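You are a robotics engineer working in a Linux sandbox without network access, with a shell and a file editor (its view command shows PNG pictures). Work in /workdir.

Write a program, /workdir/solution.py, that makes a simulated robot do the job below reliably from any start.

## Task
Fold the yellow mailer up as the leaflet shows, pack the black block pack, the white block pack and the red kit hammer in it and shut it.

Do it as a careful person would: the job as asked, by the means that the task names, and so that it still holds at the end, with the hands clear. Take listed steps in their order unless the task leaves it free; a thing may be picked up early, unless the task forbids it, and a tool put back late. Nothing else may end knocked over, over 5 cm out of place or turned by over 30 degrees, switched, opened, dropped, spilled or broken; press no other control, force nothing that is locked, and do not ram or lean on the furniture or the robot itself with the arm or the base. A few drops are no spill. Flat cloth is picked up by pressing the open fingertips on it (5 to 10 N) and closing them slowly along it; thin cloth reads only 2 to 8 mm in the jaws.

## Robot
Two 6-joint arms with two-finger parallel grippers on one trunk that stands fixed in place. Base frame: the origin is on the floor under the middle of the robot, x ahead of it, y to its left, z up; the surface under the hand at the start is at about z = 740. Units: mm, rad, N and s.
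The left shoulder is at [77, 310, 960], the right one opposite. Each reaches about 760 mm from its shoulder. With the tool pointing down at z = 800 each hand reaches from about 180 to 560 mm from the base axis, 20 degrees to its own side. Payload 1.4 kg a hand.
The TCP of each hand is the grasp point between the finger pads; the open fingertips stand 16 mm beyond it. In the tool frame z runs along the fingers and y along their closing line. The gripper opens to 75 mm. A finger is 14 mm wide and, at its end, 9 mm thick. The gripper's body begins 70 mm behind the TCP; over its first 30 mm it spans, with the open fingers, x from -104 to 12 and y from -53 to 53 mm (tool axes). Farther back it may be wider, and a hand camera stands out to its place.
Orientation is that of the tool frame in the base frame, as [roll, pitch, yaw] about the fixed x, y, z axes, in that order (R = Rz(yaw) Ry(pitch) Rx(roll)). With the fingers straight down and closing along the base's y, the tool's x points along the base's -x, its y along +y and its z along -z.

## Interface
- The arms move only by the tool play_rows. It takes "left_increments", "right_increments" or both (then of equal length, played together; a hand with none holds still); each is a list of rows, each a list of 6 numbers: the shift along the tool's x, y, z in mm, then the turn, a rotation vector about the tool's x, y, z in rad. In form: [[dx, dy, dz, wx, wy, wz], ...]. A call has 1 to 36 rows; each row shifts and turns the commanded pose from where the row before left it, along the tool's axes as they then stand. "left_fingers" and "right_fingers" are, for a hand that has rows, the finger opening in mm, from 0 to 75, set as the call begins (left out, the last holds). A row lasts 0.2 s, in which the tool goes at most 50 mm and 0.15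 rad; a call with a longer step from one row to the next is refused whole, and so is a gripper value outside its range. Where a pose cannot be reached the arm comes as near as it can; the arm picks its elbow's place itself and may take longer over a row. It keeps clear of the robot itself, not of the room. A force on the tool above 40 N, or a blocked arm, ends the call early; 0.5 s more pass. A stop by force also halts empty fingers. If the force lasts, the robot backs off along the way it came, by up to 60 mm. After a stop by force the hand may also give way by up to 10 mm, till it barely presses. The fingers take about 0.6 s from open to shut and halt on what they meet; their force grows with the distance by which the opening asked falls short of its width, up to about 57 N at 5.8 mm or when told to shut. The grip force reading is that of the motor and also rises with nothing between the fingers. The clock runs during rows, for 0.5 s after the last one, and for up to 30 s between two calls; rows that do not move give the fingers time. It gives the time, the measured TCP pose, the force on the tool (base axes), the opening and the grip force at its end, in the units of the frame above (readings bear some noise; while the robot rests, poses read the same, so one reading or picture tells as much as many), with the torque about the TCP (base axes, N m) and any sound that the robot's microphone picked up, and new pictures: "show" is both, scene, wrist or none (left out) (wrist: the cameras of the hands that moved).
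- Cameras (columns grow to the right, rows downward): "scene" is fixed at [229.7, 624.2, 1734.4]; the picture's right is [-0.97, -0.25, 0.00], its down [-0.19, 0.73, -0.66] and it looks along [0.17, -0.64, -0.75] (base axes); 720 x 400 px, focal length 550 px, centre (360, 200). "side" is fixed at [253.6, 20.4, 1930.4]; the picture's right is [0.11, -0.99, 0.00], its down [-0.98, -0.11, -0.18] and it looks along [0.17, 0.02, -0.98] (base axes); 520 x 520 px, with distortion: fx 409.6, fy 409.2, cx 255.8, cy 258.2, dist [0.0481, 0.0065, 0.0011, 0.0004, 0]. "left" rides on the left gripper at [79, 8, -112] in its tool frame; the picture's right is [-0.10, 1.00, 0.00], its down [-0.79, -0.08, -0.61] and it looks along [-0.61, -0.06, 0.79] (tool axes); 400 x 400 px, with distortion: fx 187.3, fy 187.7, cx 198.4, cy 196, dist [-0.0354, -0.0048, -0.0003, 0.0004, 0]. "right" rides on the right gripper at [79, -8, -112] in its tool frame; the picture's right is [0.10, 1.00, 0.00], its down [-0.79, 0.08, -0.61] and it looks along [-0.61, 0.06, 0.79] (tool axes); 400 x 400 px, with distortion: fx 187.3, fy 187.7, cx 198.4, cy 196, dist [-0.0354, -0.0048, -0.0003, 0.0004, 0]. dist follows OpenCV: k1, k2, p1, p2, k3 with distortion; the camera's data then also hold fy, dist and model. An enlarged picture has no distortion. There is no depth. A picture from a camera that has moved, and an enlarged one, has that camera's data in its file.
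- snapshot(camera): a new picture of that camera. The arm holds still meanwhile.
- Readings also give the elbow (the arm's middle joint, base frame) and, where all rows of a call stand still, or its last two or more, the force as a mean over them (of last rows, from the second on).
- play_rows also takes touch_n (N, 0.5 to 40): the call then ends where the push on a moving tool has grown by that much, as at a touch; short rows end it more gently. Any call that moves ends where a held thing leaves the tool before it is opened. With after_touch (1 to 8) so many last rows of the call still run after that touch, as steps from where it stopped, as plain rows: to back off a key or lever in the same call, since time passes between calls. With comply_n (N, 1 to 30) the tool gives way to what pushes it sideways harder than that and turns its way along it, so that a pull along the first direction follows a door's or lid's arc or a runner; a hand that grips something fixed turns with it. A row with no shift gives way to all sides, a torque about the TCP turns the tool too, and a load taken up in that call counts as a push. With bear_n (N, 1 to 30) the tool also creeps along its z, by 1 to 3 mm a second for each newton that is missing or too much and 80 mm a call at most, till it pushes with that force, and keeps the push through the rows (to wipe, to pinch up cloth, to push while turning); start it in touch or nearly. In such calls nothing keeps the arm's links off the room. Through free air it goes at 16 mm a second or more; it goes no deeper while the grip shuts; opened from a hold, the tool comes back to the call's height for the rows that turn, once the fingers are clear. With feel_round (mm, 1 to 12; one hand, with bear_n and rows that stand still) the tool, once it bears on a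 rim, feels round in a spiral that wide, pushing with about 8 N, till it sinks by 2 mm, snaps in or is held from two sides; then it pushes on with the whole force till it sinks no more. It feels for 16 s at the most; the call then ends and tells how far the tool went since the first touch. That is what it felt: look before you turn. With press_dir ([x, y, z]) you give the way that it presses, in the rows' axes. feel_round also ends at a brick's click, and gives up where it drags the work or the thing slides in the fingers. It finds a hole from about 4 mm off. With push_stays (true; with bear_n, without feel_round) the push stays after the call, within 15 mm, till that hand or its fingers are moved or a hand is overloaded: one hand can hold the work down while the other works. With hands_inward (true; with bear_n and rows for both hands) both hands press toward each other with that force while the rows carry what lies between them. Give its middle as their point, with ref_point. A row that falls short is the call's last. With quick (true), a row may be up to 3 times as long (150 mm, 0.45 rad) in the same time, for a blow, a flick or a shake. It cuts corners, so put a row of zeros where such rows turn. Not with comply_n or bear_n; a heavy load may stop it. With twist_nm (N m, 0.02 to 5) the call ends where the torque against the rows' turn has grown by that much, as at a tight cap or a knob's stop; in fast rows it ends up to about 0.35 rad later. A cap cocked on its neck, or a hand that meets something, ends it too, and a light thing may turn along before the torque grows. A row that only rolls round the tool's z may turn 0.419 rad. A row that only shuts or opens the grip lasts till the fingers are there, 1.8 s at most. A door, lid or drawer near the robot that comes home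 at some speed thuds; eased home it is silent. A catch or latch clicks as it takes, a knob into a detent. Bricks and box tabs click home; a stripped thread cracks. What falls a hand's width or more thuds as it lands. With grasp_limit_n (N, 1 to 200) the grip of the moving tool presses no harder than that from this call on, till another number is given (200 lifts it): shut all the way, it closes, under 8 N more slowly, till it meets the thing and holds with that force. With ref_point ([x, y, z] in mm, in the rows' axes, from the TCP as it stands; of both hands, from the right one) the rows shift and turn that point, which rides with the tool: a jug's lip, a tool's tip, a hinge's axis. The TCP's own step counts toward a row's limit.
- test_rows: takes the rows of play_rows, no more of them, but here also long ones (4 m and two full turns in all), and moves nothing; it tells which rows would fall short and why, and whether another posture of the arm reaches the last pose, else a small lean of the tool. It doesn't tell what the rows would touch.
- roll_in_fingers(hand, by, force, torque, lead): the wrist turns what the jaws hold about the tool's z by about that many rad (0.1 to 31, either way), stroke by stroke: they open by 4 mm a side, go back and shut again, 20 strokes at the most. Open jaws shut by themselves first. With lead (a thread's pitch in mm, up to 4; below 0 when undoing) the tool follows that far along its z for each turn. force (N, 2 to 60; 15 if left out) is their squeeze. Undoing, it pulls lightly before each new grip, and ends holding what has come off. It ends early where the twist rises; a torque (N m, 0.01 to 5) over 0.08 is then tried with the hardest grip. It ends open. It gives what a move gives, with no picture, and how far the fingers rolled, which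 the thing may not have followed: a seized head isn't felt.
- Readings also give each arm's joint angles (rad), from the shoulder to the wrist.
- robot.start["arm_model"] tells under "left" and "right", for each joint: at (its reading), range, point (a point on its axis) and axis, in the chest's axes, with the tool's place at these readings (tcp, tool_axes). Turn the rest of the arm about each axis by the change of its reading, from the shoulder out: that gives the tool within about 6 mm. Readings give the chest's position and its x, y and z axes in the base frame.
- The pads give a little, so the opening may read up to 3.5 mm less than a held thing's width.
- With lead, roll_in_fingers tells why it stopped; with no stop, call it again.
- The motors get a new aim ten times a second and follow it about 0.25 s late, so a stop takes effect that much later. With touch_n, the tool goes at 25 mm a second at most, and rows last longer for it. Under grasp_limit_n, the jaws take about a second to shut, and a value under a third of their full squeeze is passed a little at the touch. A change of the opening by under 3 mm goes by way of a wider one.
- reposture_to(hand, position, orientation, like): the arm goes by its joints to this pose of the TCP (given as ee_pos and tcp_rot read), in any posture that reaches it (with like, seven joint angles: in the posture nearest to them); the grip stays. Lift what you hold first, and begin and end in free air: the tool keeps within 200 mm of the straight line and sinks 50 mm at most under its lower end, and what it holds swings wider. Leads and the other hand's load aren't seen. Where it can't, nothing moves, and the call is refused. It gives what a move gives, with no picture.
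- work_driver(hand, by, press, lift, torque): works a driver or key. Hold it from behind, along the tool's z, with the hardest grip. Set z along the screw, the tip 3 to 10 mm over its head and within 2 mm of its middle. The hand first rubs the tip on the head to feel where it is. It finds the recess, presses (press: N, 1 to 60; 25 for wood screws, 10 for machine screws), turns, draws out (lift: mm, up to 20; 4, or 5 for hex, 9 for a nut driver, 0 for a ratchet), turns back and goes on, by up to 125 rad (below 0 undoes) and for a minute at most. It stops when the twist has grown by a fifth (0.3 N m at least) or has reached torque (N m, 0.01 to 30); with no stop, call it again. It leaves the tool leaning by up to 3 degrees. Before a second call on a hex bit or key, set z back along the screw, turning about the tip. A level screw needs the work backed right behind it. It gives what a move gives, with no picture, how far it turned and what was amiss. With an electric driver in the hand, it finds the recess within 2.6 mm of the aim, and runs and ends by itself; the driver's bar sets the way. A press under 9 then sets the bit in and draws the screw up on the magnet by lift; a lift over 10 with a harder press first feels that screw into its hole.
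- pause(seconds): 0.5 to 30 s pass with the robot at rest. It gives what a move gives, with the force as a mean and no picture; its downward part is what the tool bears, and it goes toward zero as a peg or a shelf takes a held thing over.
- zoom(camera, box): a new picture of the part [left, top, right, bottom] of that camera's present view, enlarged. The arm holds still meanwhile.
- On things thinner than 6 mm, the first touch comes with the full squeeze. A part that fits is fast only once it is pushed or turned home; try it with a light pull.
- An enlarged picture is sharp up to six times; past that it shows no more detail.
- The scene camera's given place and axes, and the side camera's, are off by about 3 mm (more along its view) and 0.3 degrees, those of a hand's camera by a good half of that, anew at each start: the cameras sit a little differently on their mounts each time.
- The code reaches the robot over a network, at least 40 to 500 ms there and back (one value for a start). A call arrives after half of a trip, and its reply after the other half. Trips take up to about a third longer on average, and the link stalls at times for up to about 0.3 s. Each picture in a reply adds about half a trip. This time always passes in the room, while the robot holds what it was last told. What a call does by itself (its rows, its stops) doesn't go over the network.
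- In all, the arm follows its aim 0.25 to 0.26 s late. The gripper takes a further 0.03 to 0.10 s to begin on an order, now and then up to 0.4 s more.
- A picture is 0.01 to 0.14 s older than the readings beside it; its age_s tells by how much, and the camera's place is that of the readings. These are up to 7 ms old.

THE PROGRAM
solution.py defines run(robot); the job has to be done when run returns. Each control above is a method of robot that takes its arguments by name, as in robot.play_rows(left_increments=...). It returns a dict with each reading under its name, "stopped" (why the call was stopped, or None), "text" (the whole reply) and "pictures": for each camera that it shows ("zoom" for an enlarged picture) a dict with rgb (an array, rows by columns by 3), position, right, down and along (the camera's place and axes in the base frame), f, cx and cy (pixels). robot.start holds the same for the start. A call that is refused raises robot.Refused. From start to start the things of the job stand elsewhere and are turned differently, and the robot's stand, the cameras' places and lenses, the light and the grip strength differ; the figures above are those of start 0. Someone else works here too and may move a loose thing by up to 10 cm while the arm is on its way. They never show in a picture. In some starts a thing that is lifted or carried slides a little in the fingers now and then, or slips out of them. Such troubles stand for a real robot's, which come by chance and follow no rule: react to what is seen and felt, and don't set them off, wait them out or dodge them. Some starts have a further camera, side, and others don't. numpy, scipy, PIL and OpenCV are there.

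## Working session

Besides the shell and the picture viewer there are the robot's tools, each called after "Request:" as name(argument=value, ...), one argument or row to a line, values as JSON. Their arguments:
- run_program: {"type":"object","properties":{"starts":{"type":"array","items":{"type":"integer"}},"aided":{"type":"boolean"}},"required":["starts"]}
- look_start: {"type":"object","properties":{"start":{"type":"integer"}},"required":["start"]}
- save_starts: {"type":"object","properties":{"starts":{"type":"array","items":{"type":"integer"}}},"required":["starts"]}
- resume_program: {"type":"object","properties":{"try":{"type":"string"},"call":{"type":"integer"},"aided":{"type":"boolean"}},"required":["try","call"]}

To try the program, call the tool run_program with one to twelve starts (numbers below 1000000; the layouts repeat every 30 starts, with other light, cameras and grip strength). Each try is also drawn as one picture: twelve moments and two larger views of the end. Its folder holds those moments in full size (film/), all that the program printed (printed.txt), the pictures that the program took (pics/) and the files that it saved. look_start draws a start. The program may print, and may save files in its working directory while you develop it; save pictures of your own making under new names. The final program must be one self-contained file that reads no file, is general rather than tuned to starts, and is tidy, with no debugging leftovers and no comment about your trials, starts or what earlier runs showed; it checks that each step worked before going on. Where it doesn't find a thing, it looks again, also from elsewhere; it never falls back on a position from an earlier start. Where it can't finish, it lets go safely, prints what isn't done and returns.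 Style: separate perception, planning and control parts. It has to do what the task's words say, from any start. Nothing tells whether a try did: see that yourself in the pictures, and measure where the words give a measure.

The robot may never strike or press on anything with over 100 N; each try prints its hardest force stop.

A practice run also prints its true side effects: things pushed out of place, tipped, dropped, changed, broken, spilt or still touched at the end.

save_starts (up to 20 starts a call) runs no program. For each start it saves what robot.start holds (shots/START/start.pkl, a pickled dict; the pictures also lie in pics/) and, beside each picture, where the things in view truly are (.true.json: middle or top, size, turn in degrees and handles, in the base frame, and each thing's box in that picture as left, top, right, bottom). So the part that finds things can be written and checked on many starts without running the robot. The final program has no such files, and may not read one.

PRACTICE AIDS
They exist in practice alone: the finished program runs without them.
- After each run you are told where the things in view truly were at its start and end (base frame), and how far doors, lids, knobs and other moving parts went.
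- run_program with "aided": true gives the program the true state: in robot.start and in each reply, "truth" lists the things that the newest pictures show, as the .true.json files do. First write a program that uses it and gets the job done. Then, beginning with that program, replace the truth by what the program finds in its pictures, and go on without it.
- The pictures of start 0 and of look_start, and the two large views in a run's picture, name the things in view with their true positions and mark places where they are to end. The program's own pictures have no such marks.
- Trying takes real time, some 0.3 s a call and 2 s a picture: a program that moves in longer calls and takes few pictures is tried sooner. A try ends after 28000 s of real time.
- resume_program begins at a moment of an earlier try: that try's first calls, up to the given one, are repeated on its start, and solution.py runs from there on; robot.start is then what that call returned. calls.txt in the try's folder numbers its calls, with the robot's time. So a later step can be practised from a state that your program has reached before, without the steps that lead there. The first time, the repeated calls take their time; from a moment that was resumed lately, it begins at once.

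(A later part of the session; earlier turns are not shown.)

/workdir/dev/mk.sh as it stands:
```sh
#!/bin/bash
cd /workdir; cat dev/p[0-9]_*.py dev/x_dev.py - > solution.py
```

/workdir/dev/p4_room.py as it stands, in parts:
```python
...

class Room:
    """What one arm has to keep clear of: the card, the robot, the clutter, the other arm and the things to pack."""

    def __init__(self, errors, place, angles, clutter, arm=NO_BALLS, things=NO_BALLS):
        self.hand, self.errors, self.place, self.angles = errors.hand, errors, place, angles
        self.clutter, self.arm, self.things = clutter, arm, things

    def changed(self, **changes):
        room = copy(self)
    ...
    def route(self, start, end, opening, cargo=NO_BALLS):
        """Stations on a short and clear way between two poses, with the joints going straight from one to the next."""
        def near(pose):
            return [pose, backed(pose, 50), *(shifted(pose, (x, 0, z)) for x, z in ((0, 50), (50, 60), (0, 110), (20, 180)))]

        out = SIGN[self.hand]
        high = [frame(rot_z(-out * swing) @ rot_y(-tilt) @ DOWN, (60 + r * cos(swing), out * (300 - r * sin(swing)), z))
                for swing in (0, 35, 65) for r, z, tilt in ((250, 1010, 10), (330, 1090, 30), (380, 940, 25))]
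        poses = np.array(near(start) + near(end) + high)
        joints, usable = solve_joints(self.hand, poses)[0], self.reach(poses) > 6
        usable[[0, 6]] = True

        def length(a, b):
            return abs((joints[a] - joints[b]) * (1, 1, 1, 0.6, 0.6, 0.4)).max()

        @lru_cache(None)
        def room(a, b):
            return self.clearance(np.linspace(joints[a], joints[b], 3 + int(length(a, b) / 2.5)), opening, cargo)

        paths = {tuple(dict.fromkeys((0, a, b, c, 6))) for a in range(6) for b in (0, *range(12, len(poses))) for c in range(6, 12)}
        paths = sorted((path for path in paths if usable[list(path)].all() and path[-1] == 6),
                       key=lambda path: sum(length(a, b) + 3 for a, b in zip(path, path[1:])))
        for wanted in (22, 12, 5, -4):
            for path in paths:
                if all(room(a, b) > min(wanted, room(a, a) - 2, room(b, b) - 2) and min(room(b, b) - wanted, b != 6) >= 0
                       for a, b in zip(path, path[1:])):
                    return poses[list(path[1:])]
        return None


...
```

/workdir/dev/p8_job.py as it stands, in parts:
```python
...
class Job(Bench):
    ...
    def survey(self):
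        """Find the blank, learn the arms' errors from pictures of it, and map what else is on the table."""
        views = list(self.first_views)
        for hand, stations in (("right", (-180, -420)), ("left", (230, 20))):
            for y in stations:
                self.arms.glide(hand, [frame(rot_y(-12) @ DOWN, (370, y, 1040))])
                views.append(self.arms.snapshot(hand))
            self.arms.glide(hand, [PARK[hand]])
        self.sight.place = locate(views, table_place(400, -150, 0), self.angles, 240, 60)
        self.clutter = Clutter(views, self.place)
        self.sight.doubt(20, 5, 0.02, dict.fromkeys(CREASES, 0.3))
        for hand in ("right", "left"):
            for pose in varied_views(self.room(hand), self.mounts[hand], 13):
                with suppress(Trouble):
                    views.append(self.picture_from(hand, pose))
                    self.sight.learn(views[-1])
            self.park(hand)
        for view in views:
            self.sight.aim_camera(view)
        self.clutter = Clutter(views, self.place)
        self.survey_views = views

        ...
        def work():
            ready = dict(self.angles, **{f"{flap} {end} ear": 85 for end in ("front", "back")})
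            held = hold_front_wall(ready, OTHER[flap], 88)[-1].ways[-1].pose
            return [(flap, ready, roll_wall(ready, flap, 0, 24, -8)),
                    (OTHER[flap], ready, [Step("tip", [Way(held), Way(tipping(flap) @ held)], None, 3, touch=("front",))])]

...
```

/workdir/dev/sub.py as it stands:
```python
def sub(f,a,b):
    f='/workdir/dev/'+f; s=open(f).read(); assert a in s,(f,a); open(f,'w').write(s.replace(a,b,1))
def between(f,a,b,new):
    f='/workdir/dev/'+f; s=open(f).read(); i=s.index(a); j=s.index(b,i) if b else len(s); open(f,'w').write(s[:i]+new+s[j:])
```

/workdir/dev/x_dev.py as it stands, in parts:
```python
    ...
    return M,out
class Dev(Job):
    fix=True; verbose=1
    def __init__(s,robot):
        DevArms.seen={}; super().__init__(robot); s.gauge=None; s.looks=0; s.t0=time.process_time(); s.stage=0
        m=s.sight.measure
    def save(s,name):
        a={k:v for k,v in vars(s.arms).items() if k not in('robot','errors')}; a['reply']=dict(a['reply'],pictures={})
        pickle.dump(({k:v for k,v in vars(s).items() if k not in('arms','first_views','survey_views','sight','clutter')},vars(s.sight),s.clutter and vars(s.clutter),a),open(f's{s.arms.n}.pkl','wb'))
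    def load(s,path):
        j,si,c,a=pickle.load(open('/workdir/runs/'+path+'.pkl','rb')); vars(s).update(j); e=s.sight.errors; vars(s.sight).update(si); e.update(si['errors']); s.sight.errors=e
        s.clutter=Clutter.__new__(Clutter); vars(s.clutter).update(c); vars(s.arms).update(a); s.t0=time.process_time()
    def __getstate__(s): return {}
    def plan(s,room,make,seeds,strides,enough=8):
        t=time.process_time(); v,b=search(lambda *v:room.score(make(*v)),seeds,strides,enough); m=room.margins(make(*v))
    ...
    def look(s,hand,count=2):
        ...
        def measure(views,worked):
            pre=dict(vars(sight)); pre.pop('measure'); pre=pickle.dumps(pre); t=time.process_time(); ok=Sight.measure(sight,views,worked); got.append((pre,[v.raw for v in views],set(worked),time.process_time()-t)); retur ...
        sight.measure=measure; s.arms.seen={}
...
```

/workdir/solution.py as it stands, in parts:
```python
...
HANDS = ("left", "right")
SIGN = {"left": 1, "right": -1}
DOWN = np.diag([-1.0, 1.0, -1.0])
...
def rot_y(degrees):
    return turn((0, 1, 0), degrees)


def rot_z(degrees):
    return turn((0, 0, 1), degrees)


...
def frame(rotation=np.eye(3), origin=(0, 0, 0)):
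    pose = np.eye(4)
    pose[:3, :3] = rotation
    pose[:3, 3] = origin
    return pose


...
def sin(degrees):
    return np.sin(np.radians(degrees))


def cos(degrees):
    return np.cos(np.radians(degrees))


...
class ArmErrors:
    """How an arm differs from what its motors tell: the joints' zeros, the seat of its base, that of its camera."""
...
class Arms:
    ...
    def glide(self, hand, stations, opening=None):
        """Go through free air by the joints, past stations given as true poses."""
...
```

Request:
run_program(
  starts=[0,7,8,11],
  aided=true,
)

```text
start 0: the program crashed; ended at 0 s after 0 calls; force stops 0; side effects: none; picture: runs/087_start0/film.png
truly, at the start (base frame, mm): yellow mailer middle [382.0, -214.0, 741.0], turned -98.0 degrees; black block pack middle [414.0, 159.0, 756.0], turned -121.0 degrees; yellow mailer inside top [386.0, -214.0, 743.0], turned -98.0 degrees; white block pack middle [490.0, 122.0, 756.0], turned -118.0 degrees; red kit hammer middle [605.0, 65.0, 756.0], turned -26.0 degrees; black two-by-six brick middle [374.0, 441.0, 746.0], turned -91.0 degrees; black two-by-six brick middle [324.0, 438.0, 746.0], turned 92.0 degrees; yellow two-by-two brick middle [423.0, 453.0, 746.0], turned 95.0 degrees; white base plate middle [380.0, 579.0, 742.0], turned -88.0 degrees; black two-by-four brick middle [426.0, 395.0, 746.0], turned 86.0 degrees; yellow mailer front wall middle [282.0, -200.0, 741.0], turned to 0.0 degrees (shut 90.0, open 0.0); black two-by-four brick middle [374.0, 364.0, 746.0], turned 88.0 degrees; black two-by-four brick middle [324.0, 362.0, 746.0], turned -90.0 degrees; yellow mailer left front ear middle [302.0, -66.0, 741.0], turned to -0.0 degrees (shut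 90.0, open 0.0); yellow mailer left outer wall middle [403.0, -71.0, 741.0], turned to 0.0 degrees (shut 90.0, open 0.0); black two-by-four brick middle [420.0, 329.0, 746.0], turned -88.0 degrees
truly, at the end (base frame, mm): yellow mailer middle [382.0, -214.0, 741.0], turned -98.0 degrees; black block pack middle [414.0, 159.0, 756.0], turned -121.0 degrees; yellow mailer inside top [386.0, -214.0, 743.0], turned -98.0 degrees; white block pack middle [490.0, 122.0, 756.0], turned -118.0 degrees; red kit hammer middle [605.0, 65.0, 756.0], turned -26.0 degrees; black two-by-six brick middle [374.0, 441.0, 746.0], turned -91.0 degrees; black two-by-six brick middle [324.0, 438.0, 746.0], turned 92.0 degrees; yellow two-by-two brick middle [423.0, 453.0, 746.0], turned 95.0 degrees; white base plate middle [380.0, 579.0, 742.0], turned -88.0 degrees; black two-by-four brick middle [426.0, 395.0, 746.0], turned 86.0 degrees; yellow mailer front wall middle [282.0, -200.0, 741.0], turned to 0.0 degrees (shut 90.0, open 0.0); black two-by-four brick middle [374.0, 364.0, 746.0], turned 88.0 degrees; black two-by-four brick middle [324.0, 362.0, 746.0], turned -90.0 degrees; yellow mailer left front ear middle [302.0, -66.0, 741.0], turned to -0.0 degrees (shut 90.0, open 0.0); yellow mailer left outer wall middle [403.0, -71.0, 741.0], turned to 0.0 degrees (shut 90.0, open 0.0); black two-by-four brick middle [420.0, 329.0, 746.0], turned -88.0 degrees
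truly, parts that move: yellow mailer front wall turns from 90 (shut) to 0 (open) degrees: 0 at the start, 0 to 0 on the way, 0 at the end; yellow mailer left front ear turns from 90 (shut) to 0 (open) degrees: -0 at the start, -0 to -0 on the way, -0 at the end; yellow mailer left outer wall turns from 90 (shut) to 0 (open) degrees: 0 at the start, 0 to 0 on the way, 0 at the end
Traceback (most recent call last):
  File "solution.py", line 2207, in run
    d=Dev(robot); d.work(0,0)
                  ~~~~~~^^^^^
  File "solution.py", line 2201, in work
    s.stage=i; s.save('s'); log('==',i,name,'call',s.arms.n,'t%d'%s.arms.reply['time'],'cpu%d'%(time.process_time()-s.t0))
               ~~~~~~^^^^^
  File "solution.py", line 2150, in save
    pickle.dump(({k:v for k,v in vars(s).items() if k not in('arms','first_views','survey_views','sight','clutter')},vars(s.sight),s.clutter and vars(s.clutter),a),open(f's{s.arms.n}.pkl','wb'))
    ~~~~~~~~~~~^^^^^^^^^^^^^^^^^^^^^^^^^^^^^^^^^^^^^^^^^^^^^^^^^^^^^^^^^^^^^^^^^^^^^^^^^^^^^^^^^^^^^^^^^^^^^^^^^^^^^^^^^^^^^^^^^^^^^^^^^^^^^^^^^^^^^^^^^^^^^^^^^^^^^^^^^^^^^^^^^^^^^^^^^^^^^^^^^^^
_pickle.PicklingError: Can't pickle <class '<run_path>.ArmErrors'>: import of module '<run_path>' failed

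start 7: the program crashed; ended at 0 s after 0 calls; force stops 0; side effects: none; picture: runs/087_start7/film.png
truly, at the start (base frame, mm): yellow mailer middle [404.0, -243.0, 741.0], turned -72.0 degrees; black block pack middle [417.0, 65.0, 756.0], turned -78.0 degrees; yellow mailer inside top [408.0, -242.0, 743.0], turned -72.0 degrees; white block pack middle [498.0, 90.0, 756.0], turned -74.0 degrees; red kit hammer middle [620.0, 128.0, 756.0], turned 17.0 degrees; yellow mailer left front ear middle [266.0, -146.0, 741.0], turned to -0.0 degrees (shut 90.0, open 0.0); black two-by-six brick middle [324.0, 438.0, 746.0], turned 92.0 degrees; black two-by-four brick middle [324.0, 362.0, 746.0], turned -90.0 degrees; yellow mailer left outer wall middle [359.0, -106.0, 741.0], turned to 0.0 degrees (shut 90.0, open 0.0); black two-by-six brick middle [374.0, 441.0, 746.0], turned -91.0 degrees; black two-by-four brick middle [374.0, 364.0, 746.0], turned 88.0 degrees; yellow mailer left wall top middle [347.0, -69.0, 741.0], turned to 0.0 degrees (shut 90.0, open 0.0); yellow mailer front wall middle [308.0, -275.0, 741.0], turned to 0.0 degrees (shut 90.0, open 0.0); yellow mailer left inner wall middle [335.0, -33.0, 741.0], turned to 0.0 degrees (shut 90.0, open 0.0); yellow two-by-two brick middle [423.0, 453.0, 746.0], turned 95.0 degrees; black two-by-four brick middle [426.0, 395.0, 746.0], turned 86.0 degrees
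truly, at the end (base frame, mm): yellow mailer middle [404.0, -243.0, 741.0], turned -72.0 degrees; black block pack middle [417.0, 65.0, 756.0], turned -78.0 degrees; yellow mailer inside top [408.0, -242.0, 743.0], turned -72.0 degrees; white block pack middle [498.0, 90.0, 756.0], turned -74.0 degrees; red kit hammer middle [620.0, 128.0, 756.0], turned 17.0 degrees; yellow mailer left front ear middle [266.0, -146.0, 741.0], turned to -0.0 degrees (shut 90.0, open 0.0); black two-by-six brick middle [324.0, 438.0, 746.0], turned 92.0 degrees; black two-by-four brick middle [324.0, 362.0, 746.0], turned -90.0 degrees; yellow mailer left outer wall middle [359.0, -106.0, 741.0], turned to 0.0 degrees (shut 90.0, open 0.0); black two-by-six brick middle [374.0, 441.0, 746.0], turned -91.0 degrees; black two-by-four brick middle [374.0, 364.0, 746.0], turned 88.0 degrees; yellow mailer left wall top middle [347.0, -69.0, 741.0], turned to 0.0 degrees (shut 90.0, open 0.0); yellow mailer front wall middle [308.0, -275.0, 741.0], turned to 0.0 degrees (shut 90.0, open 0.0); yellow mailer left inner wall middle [335.0, -33.0, 741.0], turned to 0.0 degrees (shut 90.0, open 0.0); yellow two-by-two brick middle [423.0, 453.0, 746.0], turned 95.0 degrees; black two-by-four brick middle [426.0, 395.0, 746.0], turned 86.0 degrees
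truly, parts that move: yellow mailer left front ear turns from 90 (shut) to 0 (open) degrees: -0 at the start, -0 to -0 on the way, -0 at the end; yellow mailer left outer wall turns from 90 (shut) to 0 (open) degrees: 0 at the start, 0 to 0 on the way, 0 at the end; yellow mailer left wall top turns from 90 (shut) to 0 (open) degrees: 0 at the start, 0 to 0 on the way, 0 at the end; yellow mailer front wall turns from 90 (shut) to 0 (open) degrees: 0 at the start, 0 to 0 on the way, 0 at the end; yellow mailer left inner wall turns from 90 (shut) to 0 (open) degrees: 0 at the start, 0 to 0 on the way, 0 at the end
Traceback (most recent call last):
  File "solution.py", line 2207, in run
    d=Dev(robot); d.work(0,0)
                  ~~~~~~^^^^^
  File "solution.py", line 2201, in work
    s.stage=i; s.save('s'); log('==',i,name,'call',s.arms.n,'t%d'%s.arms.reply['time'],'cpu%d'%(time.process_time()-s.t0))
               ~~~~~~^^^^^
  File "solution.py", line 2150, in save
    pickle.dump(({k:v for k,v in vars(s).items() if k not in('arms','first_views','survey_views','sight','clutter')},vars(s.sight),s.clutter and vars(s.clutter),a),open(f's{s.arms.n}.pkl','wb'))
    ~~~~~~~~~~~^^^^^^^^^^^^^^^^^^^^^^^^^^^^^^^^^^^^^^^^^^^^^^^^^^^^^^^^^^^^^^^^^^^^^^^^^^^^^^^^^^^^^^^^^^^^^^^^^^^^^^^^^^^^^^^^^^^^^^^^^^^^^^^^^^^^^^^^^^^^^^^^^^^^^^^^^^^^^^^^^^^^^^^^^^^^^^^^^^^
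_pickle.PicklingError: Can't pickle <class '<run_path>.ArmErrors'>: import of module '<run_path>' failed

start 8: the program crashed; ended at 0 s after 0 calls; force stops 0; side effects: none; picture: runs/087_start8/film.png
truly, at the start (base frame, mm): yellow mailer middle [317.0, -217.0, 741.0], turned -80.0 degrees; black block pack middle [452.0, 41.0, 756.0], turned -14.0 degrees; yellow mailer inside top [321.0, -216.0, 743.0], turned -80.0 degrees; white block pack middle [465.0, 124.0, 756.0], turned -11.0 degrees; red kit hammer middle [485.0, 251.0, 756.0], turned 81.0 degrees; black two-by-six brick middle [274.0, 441.0, 746.0], turned -91.0 degrees; black two-by-six brick middle [224.0, 438.0, 746.0], turned 92.0 degrees; yellow two-by-two brick middle [323.0, 453.0, 746.0], turned 95.0 degrees; black two-by-four brick middle [326.0, 395.0, 746.0], turned 86.0 degrees; black two-by-four brick middle [274.0, 364.0, 746.0], turned 88.0 degrees; black two-by-four brick middle [224.0, 362.0, 746.0], turned -90.0 degrees; black two-by-four brick middle [320.0, 329.0, 746.0], turned -88.0 degrees; yellow mailer front wall middle [217.0, -234.0, 741.0], turned to 0.0 degrees (shut 90.0, open 0.0); white base plate middle [280.0, 579.0, 742.0], turned -88.0 degrees; yellow mailer left outer wall middle [292.0, -75.0, 741.0], turned to 0.0 degrees (shut 90.0, open 0.0); yellow mailer left front ear middle [195.0, -101.0, 741.0], turned to -0.0 degrees (shut 90.0, open 0.0)
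truly, at the end (base frame, mm): yellow mailer middle [317.0, -217.0, 741.0], turned -80.0 degrees; black block pack middle [452.0, 41.0, 756.0], turned -14.0 degrees; yellow mailer inside top [321.0, -216.0, 743.0], turned -80.0 degrees; white block pack middle [465.0, 124.0, 756.0], turned -11.0 degrees; red kit hammer middle [485.0, 251.0, 756.0], turned 81.0 degrees; black two-by-six brick middle [274.0, 441.0, 746.0], turned -91.0 degrees; black two-by-six brick middle [224.0, 438.0, 746.0], turned 92.0 degrees; yellow two-by-two brick middle [323.0, 453.0, 746.0], turned 95.0 degrees; black two-by-four brick middle [326.0, 395.0, 746.0], turned 86.0 degrees; black two-by-four brick middle [274.0, 364.0, 746.0], turned 88.0 degrees; black two-by-four brick middle [224.0, 362.0, 746.0], turned -90.0 degrees; black two-by-four brick middle [320.0, 329.0, 746.0], turned -88.0 degrees; yellow mailer front wall middle [217.0, -234.0, 741.0], turned to 0.0 degrees (shut 90.0, open 0.0); white base plate middle [280.0, 579.0, 742.0], turned -88.0 degrees; yellow mailer left outer wall middle [292.0, -75.0, 741.0], turned to 0.0 degrees (shut 90.0, open 0.0); yellow mailer left front ear middle [195.0, -101.0, 741.0], turned to -0.0 degrees (shut 90.0, open 0.0)
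truly, parts that move: yellow mailer front wall turns from 90 (shut) to 0 (open) degrees: 0 at the start, 0 to 0 on the way, 0 at the end; yellow mailer left outer wall turns from 90 (shut) to 0 (open) degrees: 0 at the start, 0 to 0 on the way, 0 at the end; yellow mailer left front ear turns from 90 (shut) to 0 (open) degrees: -0 at the start, -0 to -0 on the way, -0 at the end
Traceback (most recent call last):
  File "solution.py", line 2207, in run
    d=Dev(robot); d.work(0,0)
                  ~~~~~~^^^^^
  File "solution.py", line 2201, in work
    s.stage=i; s.save('s'); log('==',i,name,'call',s.arms.n,'t%d'%s.arms.reply['time'],'cpu%d'%(time.process_time()-s.t0))
               ~~~~~~^^^^^
  File "solution.py", line 2150, in save
    pickle.dump(({k:v for k,v in vars(s).items() if k not in('arms','first_views','survey_views','sight','clutter')},vars(s.sight),s.clutter and vars(s.clutter),a),open(f's{s.arms.n}.pkl','wb'))
    ~~~~~~~~~~~^^^^^^^^^^^^^^^^^^^^^^^^^^^^^^^^^^^^^^^^^^^^^^^^^^^^^^^^^^^^^^^^^^^^^^^^^^^^^^^^^^^^^^^^^^^^^^^^^^^^^^^^^^^^^^^^^^^^^^^^^^^^^^^^^^^^^^^^^^^^^^^^^^^^^^^^^^^^^^^^^^^^^^^^^^^^^^^^^^^
_pickle.PicklingError: Can't pickle <class '<run_path>.ArmErrors'>: import of module '<run_path>' failed

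start 11: the program crashed; ended at 0 s after 0 calls; force stops 0; side effects: none; picture: runs/087_start11/film.png
truly, at the start (base frame, mm): yellow mailer middle [396.0, -294.0, 741.0], turned -98.0 degrees; black block pack middle [385.0, 68.0, 756.0], turned -93.0 degrees; yellow mailer inside top [400.0, -294.0, 743.0], turned -98.0 degrees; white block pack middle [470.0, 71.0, 756.0], turned -89.0 degrees; red kit hammer middle [598.0, 76.0, 756.0], turned 2.0 degrees; black two-by-six brick middle [374.0, 391.0, 746.0], turned -91.0 degrees; yellow two-by-two brick middle [423.0, 403.0, 746.0], turned 95.0 degrees; white base plate middle [380.0, 529.0, 742.0], turned -88.0 degrees; black two-by-six brick middle [324.0, 388.0, 746.0], turned 92.0 degrees; black two-by-four brick middle [426.0, 345.0, 746.0], turned 86.0 degrees; black two-by-four brick middle [374.0, 314.0, 746.0], turned 88.0 degrees; black two-by-four brick middle [324.0, 312.0, 746.0], turned -90.0 degrees; yellow mailer front wall middle [295.0, -280.0, 741.0], turned to 0.0 degrees (shut 90.0, open 0.0); yellow mailer left front ear middle [314.0, -147.0, 741.0], turned to -0.0 degrees (shut 90.0, open 0.0); black two-by-four brick middle [420.0, 279.0, 746.0], turned -88.0 degrees; yellow mailer left outer wall middle [415.0, -151.0, 741.0], turned to 0.0 degrees (shut 90.0, open 0.0)
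truly, at the end (base frame, mm): yellow mailer middle [396.0, -294.0, 741.0], turned -98.0 degrees; black block pack middle [385.0, 68.0, 756.0], turned -93.0 degrees; yellow mailer inside top [400.0, -294.0, 743.0], turned -98.0 degrees; white block pack middle [470.0, 71.0, 756.0], turned -89.0 degrees; red kit hammer middle [598.0, 76.0, 756.0], turned 2.0 degrees; black two-by-six brick middle [374.0, 391.0, 746.0], turned -91.0 degrees; yellow two-by-two brick middle [423.0, 403.0, 746.0], turned 95.0 degrees; white base plate middle [380.0, 529.0, 742.0], turned -88.0 degrees; black two-by-six brick middle [324.0, 388.0, 746.0], turned 92.0 degrees; black two-by-four brick middle [426.0, 345.0, 746.0], turned 86.0 degrees; black two-by-four brick middle [374.0, 314.0, 746.0], turned 88.0 degrees; black two-by-four brick middle [324.0, 312.0, 746.0], turned -90.0 degrees; yellow mailer front wall middle [295.0, -280.0, 741.0], turned to 0.0 degrees (shut 90.0, open 0.0); yellow mailer left front ear middle [314.0, -147.0, 741.0], turned to -0.0 degrees (shut 90.0, open 0.0); black two-by-four brick middle [420.0, 279.0, 746.0], turned -88.0 degrees; yellow mailer left outer wall middle [415.0, -151.0, 741.0], turned to 0.0 degrees (shut 90.0, open 0.0)
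truly, parts that move: yellow mailer front wall turns from 90 (shut) to 0 (open) degrees: 0 at the start, 0 to 0 on the way, 0 at the end; yellow mailer left front ear turns from 90 (shut) to 0 (open) degrees: -0 at the start, -0 to -0 on the way, -0 at the end; yellow mailer left outer wall turns from 90 (shut) to 0 (open) degrees: 0 at the start, 0 to 0 on the way, 0 at the end
Traceback (most recent call last):
  File "solution.py", line 2207, in run
    d=Dev(robot); d.work(0,0)
                  ~~~~~~^^^^^
  File "solution.py", line 2201, in work
    s.stage=i; s.save('s'); log('==',i,name,'call',s.arms.n,'t%d'%s.arms.reply['time'],'cpu%d'%(time.process_time()-s.t0))
               ~~~~~~^^^^^
  File "solution.py", line 2150, in save
    pickle.dump(({k:v for k,v in vars(s).items() if k not in('arms','first_views','survey_views','sight','clutter')},vars(s.sight),s.clutter and vars(s.clutter),a),open(f's{s.arms.n}.pkl','wb'))
    ~~~~~~~~~~~^^^^^^^^^^^^^^^^^^^^^^^^^^^^^^^^^^^^^^^^^^^^^^^^^^^^^^^^^^^^^^^^^^^^^^^^^^^^^^^^^^^^^^^^^^^^^^^^^^^^^^^^^^^^^^^^^^^^^^^^^^^^^^^^^^^^^^^^^^^^^^^^^^^^^^^^^^^^^^^^^^^^^^^^^^^^^^^^^^^
_pickle.PicklingError: Can't pickle <class '<run_path>.ArmErrors'>: import of module '<run_path>' failed
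```

```bash
cd /workdir/runs; for r in $(ls -d * | tail -4); do echo $r; cut -c1-200 $r/log.txt; done
```

```text
087_start0
087_start11
087_start7
087_start8
```

```bash
cd /workdir/dev; python3 - <<'E'
from sub import *
sub('p4_room.py','''        out = SIGN[self.hand]
        high = [frame(rot_z(-out * swing) @ rot_y(-tilt) @ DOWN, (60 + r * cos(swing), out * (300 - r * sin(swing)), z))
                for swing in (0, 35, 65) for r, z, tilt in ((250, 1010, 10), (330, 1090, 30), (380, 940, 25))]''','''        high = [station(self.hand, swing, *rest) for swing in (0, 35, 65) for rest in ((250, 1010, 10), (330, 1090, 30), (380, 940, 25))]''')
sub('p4_room.py','class Room:','''def station(hand, swing, radius, height, tilt):
    """A pose in free air, with the arm swung toward the robot's middle and the fingers leaning outward."""
    out = SIGN[hand]
    return frame(rot_z(-out * swing) @ rot_y(-tilt) @ DOWN, (60 + radius * cos(swing), out * (300 - radius * sin(swing)), height))


class Room:''')
sub('p8_job.py','''(("right", (-180, -420)), ("left", (230, 20))):
            for y in stations:
                self.arms.glide(hand, [frame(rot_y(-12) @ DOWN, (370, y, 1040))])''','''(("right", (15, -30)), ("left", (15, 45))):
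            for swing in stations:
                self.arms.glide(hand, [station(hand, swing, 320, 1030, 18)])''')
sub('x_dev.py',"vars(s.sight),s.clutter and","plain(s.sight),s.clutter and")
sub('x_dev.py',"e=s.sight.errors; vars(s.sight).update(si); e.update(si['errors']); s.sight.errors=e","unplain(s.sight,si)")
sub('x_dev.py',"pre=dict(vars(sight)); pre.pop('measure'); pre=pickle.dumps(pre);","pre=plain(sight);")
sub('x_dev.py',"class Dev(Job):","""def plain(S): return {k:v for k,v in vars(S).items() if k not in('measure','errors')}|{'angles':dict(S.angles),'ev':{h:S.errors[h].values for h in HANDS}}
def unplain(S,d): vars(S).update(d); S.errors.update({h:ArmErrors(h,v) for h,v in d['ev'].items()}); return S
class Dev(Job):""")
sub('x_dev.py',"    def __getstate__(s): return {}\n","")
E
./mk.sh <<'E'
def run(robot):
    d=Dev(robot); d.work(0,0)
E
cat > /tmp/t6.py <<'E'
import runpy,pickle,os
os.chdir('/tmp/mock'); g=runpy.run_path('/workdir/solution.py')
print([g['reach_margin'](h,g['station'](h,s,320,1030,18)) for h,s in (('right',15),('left',45))])
class R:
    start=pickle.load(open('/workdir/shots/0/start.pkl','rb'))
    def play_rows(s,**k): return s.start
    def snapshot(s,camera): return s.start
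    def zoom(s,**k): return s.start
g['run'](R()); print(open('log.txt').read())
E
OMP_NUM_THREADS=1 python3 /tmp/t6.py
```

```text
[np.float64(15.059575352306368), np.float64(15.059575352306368)]
== 0 finding the mailer call 0 t0 cpu0
64 survey (378,-219,-12.3) back 810.0 
== end call 64 t0 cpu7
```

Request:
run_program(
  starts=[0,7,8,11],
  aided=true,
)

```text
start 0: the program ran to its end; ended at 120 s after 64 calls; force stops 0; side effects: none; picture: runs/088_start0/film.png
truly, at the start (base frame, mm): yellow mailer middle [382.0, -214.0, 741.0], turned -98.0 degrees; black block pack middle [414.0, 159.0, 756.0], turned -121.0 degrees; yellow mailer inside top [386.0, -214.0, 743.0], turned -98.0 degrees; white block pack middle [490.0, 122.0, 756.0], turned -118.0 degrees; red kit hammer middle [605.0, 65.0, 756.0], turned -26.0 degrees; black two-by-six brick middle [374.0, 441.0, 746.0], turned -91.0 degrees; black two-by-six brick middle [324.0, 438.0, 746.0], turned 92.0 degrees; yellow two-by-two brick middle [423.0, 453.0, 746.0], turned 95.0 degrees; white base plate middle [380.0, 579.0, 742.0], turned -88.0 degrees; black two-by-four brick middle [426.0, 395.0, 746.0], turned 86.0 degrees; yellow mailer front wall middle [282.0, -200.0, 741.0], turned to 0.0 degrees (shut 90.0, open 0.0); black two-by-four brick middle [374.0, 364.0, 746.0], turned 88.0 degrees; black two-by-four brick middle [324.0, 362.0, 746.0], turned -90.0 degrees; yellow mailer left front ear middle [302.0, -66.0, 741.0], turned to -0.0 degrees (shut 90.0, open 0.0); yellow mailer left outer wall middle [403.0, -71.0, 741.0], turned to 0.0 degrees (shut 90.0, open 0.0); black two-by-four brick middle [420.0, 329.0, 746.0], turned -88.0 degrees
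truly, at the end (base frame, mm): yellow mailer middle [382.0, -214.0, 741.0], turned -98.0 degrees; black block pack middle [414.0, 159.0, 756.0], turned -121.0 degrees; yellow mailer inside top [386.0, -214.0, 743.0], turned -98.0 degrees; white block pack middle [490.0, 122.0, 756.0], turned -118.0 degrees; red kit hammer middle [605.0, 65.0, 756.0], turned -26.0 degrees; black two-by-four brick middle [324.0, 362.0, 746.0], turned -90.0 degrees; black two-by-four brick middle [374.0, 364.0, 746.0], turned 88.0 degrees; black two-by-six brick middle [324.0, 438.0, 746.0], turned 92.0 degrees; black two-by-six brick middle [374.0, 441.0, 746.0], turned -91.0 degrees; yellow mailer right inner wall middle [351.0, -433.0, 741.0], turned to 0.0 degrees (shut 90.0, open 0.0); black two-by-four brick middle [420.0, 329.0, 746.0], turned -88.0 degrees; black two-by-four brick middle [426.0, 395.0, 746.0], turned 86.0 degrees; yellow mailer right wall top middle [357.0, -395.0, 741.0], turned to 0.0 degrees (shut 90.0, open 0.0); yellow two-by-two brick middle [423.0, 453.0, 746.0], turned 95.0 degrees; yellow mailer right outer wall middle [362.0, -356.0, 741.0], turned to 0.0 degrees (shut 90.0, open 0.0); yellow mailer right front ear middle [264.0, -333.0, 741.0], turned to -0.0 degrees (shut 90.0, open 0.0)
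truly, parts that move: yellow mailer front wall turns from 90 (shut) to 0 (open) degrees: 0 at the start, 0 to 0 on the way, 0 at the end; yellow mailer left front ear turns from 90 (shut) to 0 (open) degrees: -0 at the start, -0 to -0 on the way, -0 at the end; yellow mailer left outer wall turns from 90 (shut) to 0 (open) degrees: 0 at the start, 0 to 0 on the way, 0 at the end; yellow mailer back wall turns from 90 (shut) to 0 (open) degrees: -0 at the start, -0 to -0 on the way, -0 at the end; yellow mailer right inner wall turns from 90 (shut) to 0 (open) degrees: 0 at the start, 0 to 0 on the way, 0 at the end; yellow mailer right wall top turns from 90 (shut) to 0 (open) degrees: 0 at the start, 0 to 0 on the way, 0 at the end; yellow mailer right outer wall turns from 90 (shut) to 0 (open) degrees: 0 at the start, 0 to 0 on the way, 0 at the end; yellow mailer right front ear turns from 90 (shut) to 0 (open) degrees: -0 at the start, -0 to -0 on the way, -0 at the end

start 7: the program ran to its end; ended at 113 s after 64 calls; force stops 0; side effects: none; picture: runs/088_start7/film.png
truly, at the start (base frame, mm): yellow mailer middle [404.0, -243.0, 741.0], turned -72.0 degrees; black block pack middle [417.0, 65.0, 756.0], turned -78.0 degrees; yellow mailer inside top [408.0, -242.0, 743.0], turned -72.0 degrees; white block pack middle [498.0, 90.0, 756.0], turned -74.0 degrees; red kit hammer middle [620.0, 128.0, 756.0], turned 17.0 degrees; yellow mailer left front ear middle [266.0, -146.0, 741.0], turned to -0.0 degrees (shut 90.0, open 0.0); black two-by-six brick middle [324.0, 438.0, 746.0], turned 92.0 degrees; black two-by-four brick middle [324.0, 362.0, 746.0], turned -90.0 degrees; yellow mailer left outer wall middle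 [359.0, -106.0, 741.0], turned to 0.0 degrees (shut 90.0, open 0.0); black two-by-six brick middle [374.0, 441.0, 746.0], turned -91.0 degrees; black two-by-four brick middle [374.0, 364.0, 746.0], turned 88.0 degrees; yellow mailer left wall top middle [347.0, -69.0, 741.0], turned to 0.0 degrees (shut 90.0, open 0.0); yellow mailer front wall middle [308.0, -275.0, 741.0], turned to 0.0 degrees (shut 90.0, open 0.0); yellow mailer left inner wall middle [335.0, -33.0, 741.0], turned to 0.0 degrees (shut 90.0, open 0.0); yellow two-by-two brick middle [423.0, 453.0, 746.0], turned 95.0 degrees; black two-by-four brick middle [426.0, 395.0, 746.0], turned 86.0 degrees
truly, at the end (base frame, mm): yellow mailer middle [404.0, -243.0, 741.0], turned -72.0 degrees; black block pack middle [417.0, 65.0, 756.0], turned -78.0 degrees; yellow mailer inside top [408.0, -242.0, 743.0], turned -72.0 degrees; white block pack middle [498.0, 90.0, 756.0], turned -74.0 degrees; red kit hammer middle [620.0, 128.0, 756.0], turned 17.0 degrees; black two-by-four brick middle [324.0, 362.0, 746.0], turned -90.0 degrees; black two-by-four brick middle [374.0, 364.0, 746.0], turned 88.0 degrees; black two-by-six brick middle [324.0, 438.0, 746.0], turned 92.0 degrees; black two-by-four brick middle [420.0, 329.0, 746.0], turned -88.0 degrees; black two-by-six brick middle [374.0, 441.0, 746.0], turned -91.0 degrees; black two-by-four brick middle [426.0, 395.0, 746.0], turned 86.0 degrees; yellow two-by-two brick middle [423.0, 453.0, 746.0], turned 95.0 degrees; yellow mailer right front ear middle [351.0, -403.0, 741.0], turned to -0.0 degrees (shut 90.0, open 0.0); yellow mailer right inner wall middle [474.0, -453.0, 741.0], turned to 0.0 degrees (shut 90.0, open 0.0); yellow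 mailer right wall top middle [462.0, -417.0, 741.0], turned to 0.0 degrees (shut 90.0, open 0.0); yellow mailer right outer wall middle [450.0, -380.0, 741.0], turned to 0.0 degrees (shut 90.0, open 0.0)
truly, parts that move: yellow mailer left front ear turns from 90 (shut) to 0 (open) degrees: -0 at the start, -0 to -0 on the way, -0 at the end; yellow mailer left outer wall turns from 90 (shut) to 0 (open) degrees: 0 at the start, 0 to 0 on the way, 0 at the end; yellow mailer left wall top turns from 90 (shut) to 0 (open) degrees: 0 at the start, 0 to 0 on the way, 0 at the end; yellow mailer front wall turns from 90 (shut) to 0 (open) degrees: 0 at the start, 0 to 0 on the way, 0 at the end; yellow mailer left inner wall turns from 90 (shut) to 0 (open) degrees: 0 at the start, 0 to 0 on the way, 0 at the end; yellow mailer right front ear turns from 90 (shut) to 0 (open) degrees: -0 at the start, -0 to -0 on the way, -0 at the end; yellow mailer right wall top turns from 90 (shut) to 0 (open) degrees: 0 at the start, 0 to 0 on the way, 0 at the end; yellow mailer right outer wall turns from 90 (shut) to 0 (open) degrees: 0 at the start, 0 to 0 on the way, 0 at the end

start 8: the program ran to its end; ended at 107 s after 63 calls; force stops 1, the hardest at 40 N; side effects: none; picture: runs/088_start8/film.png
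truly, at the start (base frame, mm): yellow mailer middle [317.0, -217.0, 741.0], turned -80.0 degrees; black block pack middle [452.0, 41.0, 756.0], turned -14.0 degrees; yellow mailer inside top [321.0, -216.0, 743.0], turned -80.0 degrees; white block pack middle [465.0, 124.0, 756.0], turned -11.0 degrees; red kit hammer middle [485.0, 251.0, 756.0], turned 81.0 degrees; black two-by-six brick middle [274.0, 441.0, 746.0], turned -91.0 degrees; black two-by-six brick middle [224.0, 438.0, 746.0], turned 92.0 degrees; yellow two-by-two brick middle [323.0, 453.0, 746.0], turned 95.0 degrees; black two-by-four brick middle [326.0, 395.0, 746.0], turned 86.0 degrees; black two-by-four brick middle [274.0, 364.0, 746.0], turned 88.0 degrees; black two-by-four brick middle [224.0, 362.0, 746.0], turned -90.0 degrees; black two-by-four brick middle [320.0, 329.0, 746.0], turned -88.0 degrees; yellow mailer front wall middle [217.0, -234.0, 741.0], turned to 0.0 degrees (shut 90.0, open 0.0); white base plate middle [280.0, 579.0, 742.0], turned -88.0 degrees; yellow mailer left outer wall middle [292.0, -75.0, 741.0], turned to 0.0 degrees (shut 90.0, open 0.0); yellow mailer left front ear middle [195.0, -101.0, 741.0], turned to -0.0 degrees (shut 90.0, open 0.0)
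truly, at the end (base frame, mm): yellow mailer middle [334.0, -220.0, 742.0], turned -80.0 degrees; black block pack middle [452.0, 41.0, 756.0], turned -14.0 degrees; yellow mailer inside top [338.0, -219.0, 743.0], turned -80.0 degrees; white block pack middle [465.0, 124.0, 756.0], turned -11.0 degrees; red kit hammer middle [485.0, 251.0, 756.0], turned 81.0 degrees; black two-by-four brick middle [320.0, 329.0, 746.0], turned -88.0 degrees; black two-by-four brick middle [326.0, 395.0, 746.0], turned 86.0 degrees; black two-by-four brick middle [274.0, 364.0, 746.0], turned 88.0 degrees; yellow mailer right inner wall middle [373.0, -437.0, 742.0], turned to 0.1 degrees (shut 90.0, open 0.0); yellow two-by-two brick middle [323.0, 453.0, 746.0], turned 95.0 degrees; black two-by-six brick middle [274.0, 441.0, 746.0], turned -91.0 degrees; black two-by-four brick middle [224.0, 362.0, 746.0], turned -90.0 degrees; yellow mailer right wall top middle [366.0, -400.0, 742.0], turned to -0.0 degrees (shut 90.0, open 0.0); black two-by-six brick middle [224.0, 438.0, 746.0], turned 92.0 degrees; yellow mailer right outer wall middle [359.0, -361.0, 742.0], turned to -0.0 degrees (shut 90.0, open 0.0); yellow mailer right front ear middle [259.0, -371.0, 742.0], turned to 0.1 degrees (shut 90.0, open 0.0)
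truly, parts that move: yellow mailer front wall turns from 90 (shut) to 0 (open) degrees: 0 at the start, 0 to 0.1 on the way, 0.1 at the end; yellow mailer left outer wall turns from 90 (shut) to 0 (open) degrees: 0 at the start, 0 to 0 on the way, 0 at the end; yellow mailer left front ear turns from 90 (shut) to 0 (open) degrees: -0 at the start, -0 to 0.1 on the way, 0.1 at the end; yellow mailer back wall turns from 90 (shut) to 0 (open) degrees: -0 at the start, -0 to -0 on the way, -0 at the end; yellow mailer right back ear turns from 90 (shut) to 0 (open) degrees: 0 at the start, 0 to 0.2 on the way, 0.2 at the end; yellow mailer right outer wall turns from 90 (shut) to 0 (open) degrees: 0 at the start, 0 to 0 on the way, -0 at the end; yellow mailer right inner wall turns from 90 (shut) to 0 (open) degrees: 0 at the start, 0 to 0.1 on the way, 0.1 at the end; yellow mailer right wall top turns from 90 (shut) to 0 (open) degrees: 0 at the start, -0.1 to 0 on the way, -0 at the end

start 11: the program ran to its end; ended at 137 s after 64 calls; force stops 0; side effects: none; picture: runs/088_start11/film.png
truly, at the start (base frame, mm): yellow mailer middle [396.0, -294.0, 741.0], turned -98.0 degrees; black block pack middle [385.0, 68.0, 756.0], turned -93.0 degrees; yellow mailer inside top [400.0, -294.0, 743.0], turned -98.0 degrees; white block pack middle [470.0, 71.0, 756.0], turned -89.0 degrees; red kit hammer middle [598.0, 76.0, 756.0], turned 2.0 degrees; black two-by-six brick middle [374.0, 391.0, 746.0], turned -91.0 degrees; yellow two-by-two brick middle [423.0, 403.0, 746.0], turned 95.0 degrees; white base plate middle [380.0, 529.0, 742.0], turned -88.0 degrees; black two-by-six brick middle [324.0, 388.0, 746.0], turned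 92.0 degrees; black two-by-four brick middle [426.0, 345.0, 746.0], turned 86.0 degrees; black two-by-four brick middle [374.0, 314.0, 746.0], turned 88.0 degrees; black two-by-four brick middle [324.0, 312.0, 746.0], turned -90.0 degrees; yellow mailer front wall middle [295.0, -280.0, 741.0], turned to 0.0 degrees (shut 90.0, open 0.0); yellow mailer left front ear middle [314.0, -147.0, 741.0], turned to -0.0 degrees (shut 90.0, open 0.0); black two-by-four brick middle [420.0, 279.0, 746.0], turned -88.0 degrees; yellow mailer left outer wall middle [415.0, -151.0, 741.0], turned to 0.0 degrees (shut 90.0, open 0.0)
truly, at the end (base frame, mm): yellow mailer middle [396.0, -294.0, 741.0], turned -98.0 degrees; black block pack middle [385.0, 68.0, 756.0], turned -93.0 degrees; yellow mailer inside top [400.0, -294.0, 743.0], turned -98.0 degrees; white block pack middle [470.0, 71.0, 756.0], turned -89.0 degrees; red kit hammer middle [598.0, 76.0, 756.0], turned 2.0 degrees; black two-by-six brick middle [324.0, 388.0, 746.0], turned 92.0 degrees; black two-by-four brick middle [324.0, 312.0, 746.0], turned -90.0 degrees; black two-by-six brick middle [374.0, 391.0, 746.0], turned -91.0 degrees; yellow mailer right inner wall middle [367.0, -513.0, 741.0], turned to 0.0 degrees (shut 90.0, open 0.0); black two-by-four brick middle [374.0, 314.0, 746.0], turned 88.0 degrees; yellow mailer right wall top middle [372.0, -475.0, 741.0], turned to 0.0 degrees (shut 90.0, open 0.0); yellow mailer right outer wall middle [377.0, -437.0, 741.0], turned to 0.0 degrees (shut 90.0, open 0.0); black two-by-four brick middle [426.0, 345.0, 746.0], turned 86.0 degrees; yellow two-by-two brick middle [423.0, 403.0, 746.0], turned 95.0 degrees; yellow mailer right front ear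 middle [278.0, -414.0, 741.0], turned to -0.0 degrees (shut 90.0, open 0.0); black two-by-four brick middle [420.0, 279.0, 746.0], turned -88.0 degrees
truly, parts that move: yellow mailer front wall turns from 90 (shut) to 0 (open) degrees: 0 at the start, 0 to 0 on the way, 0 at the end; yellow mailer left front ear turns from 90 (shut) to 0 (open) degrees: -0 at the start, -0 to -0 on the way, -0 at the end; yellow mailer left outer wall turns from 90 (shut) to 0 (open) degrees: 0 at the start, 0 to 0 on the way, 0 at the end; yellow mailer right wall top turns from 90 (shut) to 0 (open) degrees: 0 at the start, 0 to 0 on the way, 0 at the end; yellow mailer right outer wall turns from 90 (shut) to 0 (open) degrees: 0 at the start, 0 to 0 on the way, 0 at the end; yellow mailer right inner wall turns from 90 (shut) to 0 (open) degrees: 0 at the start, 0 to 0 on the way, 0 at the end; yellow mailer right front ear turns from 90 (shut) to 0 (open) degrees: -0 at the start, -0 to -0 on the way, -0 at the end; yellow mailer right back ear turns from 90 (shut) to 0 (open) degrees: 0 at the start, 0 to 0 on the way, 0 at the end
```

```bash
cd /workdir/runs; for r in $(ls -d * | tail -4); do echo $r; cut -c1-200 $r/log.txt; done
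```

```text
088_start0
== 0 finding the mailer call 0 t0 cpu0
  gauge [ 2.3 -0.9  0. ] -0.4
64 survey (384,-215,-8.4) back 810.0 d(-0,-0,-0.0)
== end call 64 t119 cpu9
088_start11
== 0 finding the mailer call 0 t0 cpu0
  gauge [ 5.9 -3.9 -0. ] -0.0
64 survey (402,-298,-8.0) back 785.0 d(-0,-0,-0.0)
== end call 64 t136 cpu9
088_start7
== 0 finding the mailer call 0 t0 cpu0
   TEXT 23 right hand out of reach, approached as far as the arm can: row 11 (row 11: the arm would meet the robot's body; short by 11.0 mm and 0.122 rad)
   TEXT 25 right hand out of reach, approached as far as the arm can: row 1 (row 1: the arm would meet the robot's body; short by 7.0 mm and 0.122 rad)
   TEXT 27 right hand out of reach, approached as far as the arm can: row 17 (row 17: joint 6 at its end (1 is at the shoulder); short by 10.0 mm and 0.087 rad)
   TEXT 29 right hand out of reach, approached as far as the arm can: row 1 (row 1: joint 6 at its end (1 is at the shoulder); short by 15.0 mm and 0.105 rad)
   TEXT 35 right hand out of reach, approached as far as the arm can: row 11 (row 11: joint 5, 6 at its end (1 is at the shoulder); short by 22.0 mm and 0.122 rad)
  gauge [-1.9  0.3  0. ] 0.5
64 survey (402,-243,18.5) back 785.0 d(0,0,0.0)
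== end call 64 t113 cpu11
088_start8
== 0 finding the mailer call 0 t0 cpu0
   TEXT 21 right hand out of reach, approached as far as the arm can: row 7 (row 7: the arm would meet the robot's body; short by 11.0 mm and 0.087 rad)
   TEXT 23 right hand out of reach, approached as far as the arm can: row 1 (row 1: the arm would meet the robot's body; short by 6.0 mm and 0.122 rad)
   TEXT 25 right hand out of reach, approached as far as the arm can: row 1 (row 1: the arm would meet the robot's body; short by 19.0 mm and 0.087 rad)
   TEXT 27 right hand out of reach, approached as far as the arm can: row 15 (row 15: the arm would meet the robot's body; short by 6.0 mm and 0.122 rad)
   TEXT 29 right hand out of reach, approached as far as the arm can: row 1 (row 1: the arm would meet the robot's body; short by 33.0 mm and 0.07 rad)
   TEXT 31 stopped in row 10 (right hand): the force on the tool passed its limit at 40 N (the readings are from after the stop); the commanded pose is now the measured one
  gauge [-6.4 -0.9  0. ] -1.1
63 survey (328,-221,8.9) back 685.0 d(0,-0,-0.0)
== end call 63 t107 cpu10
```

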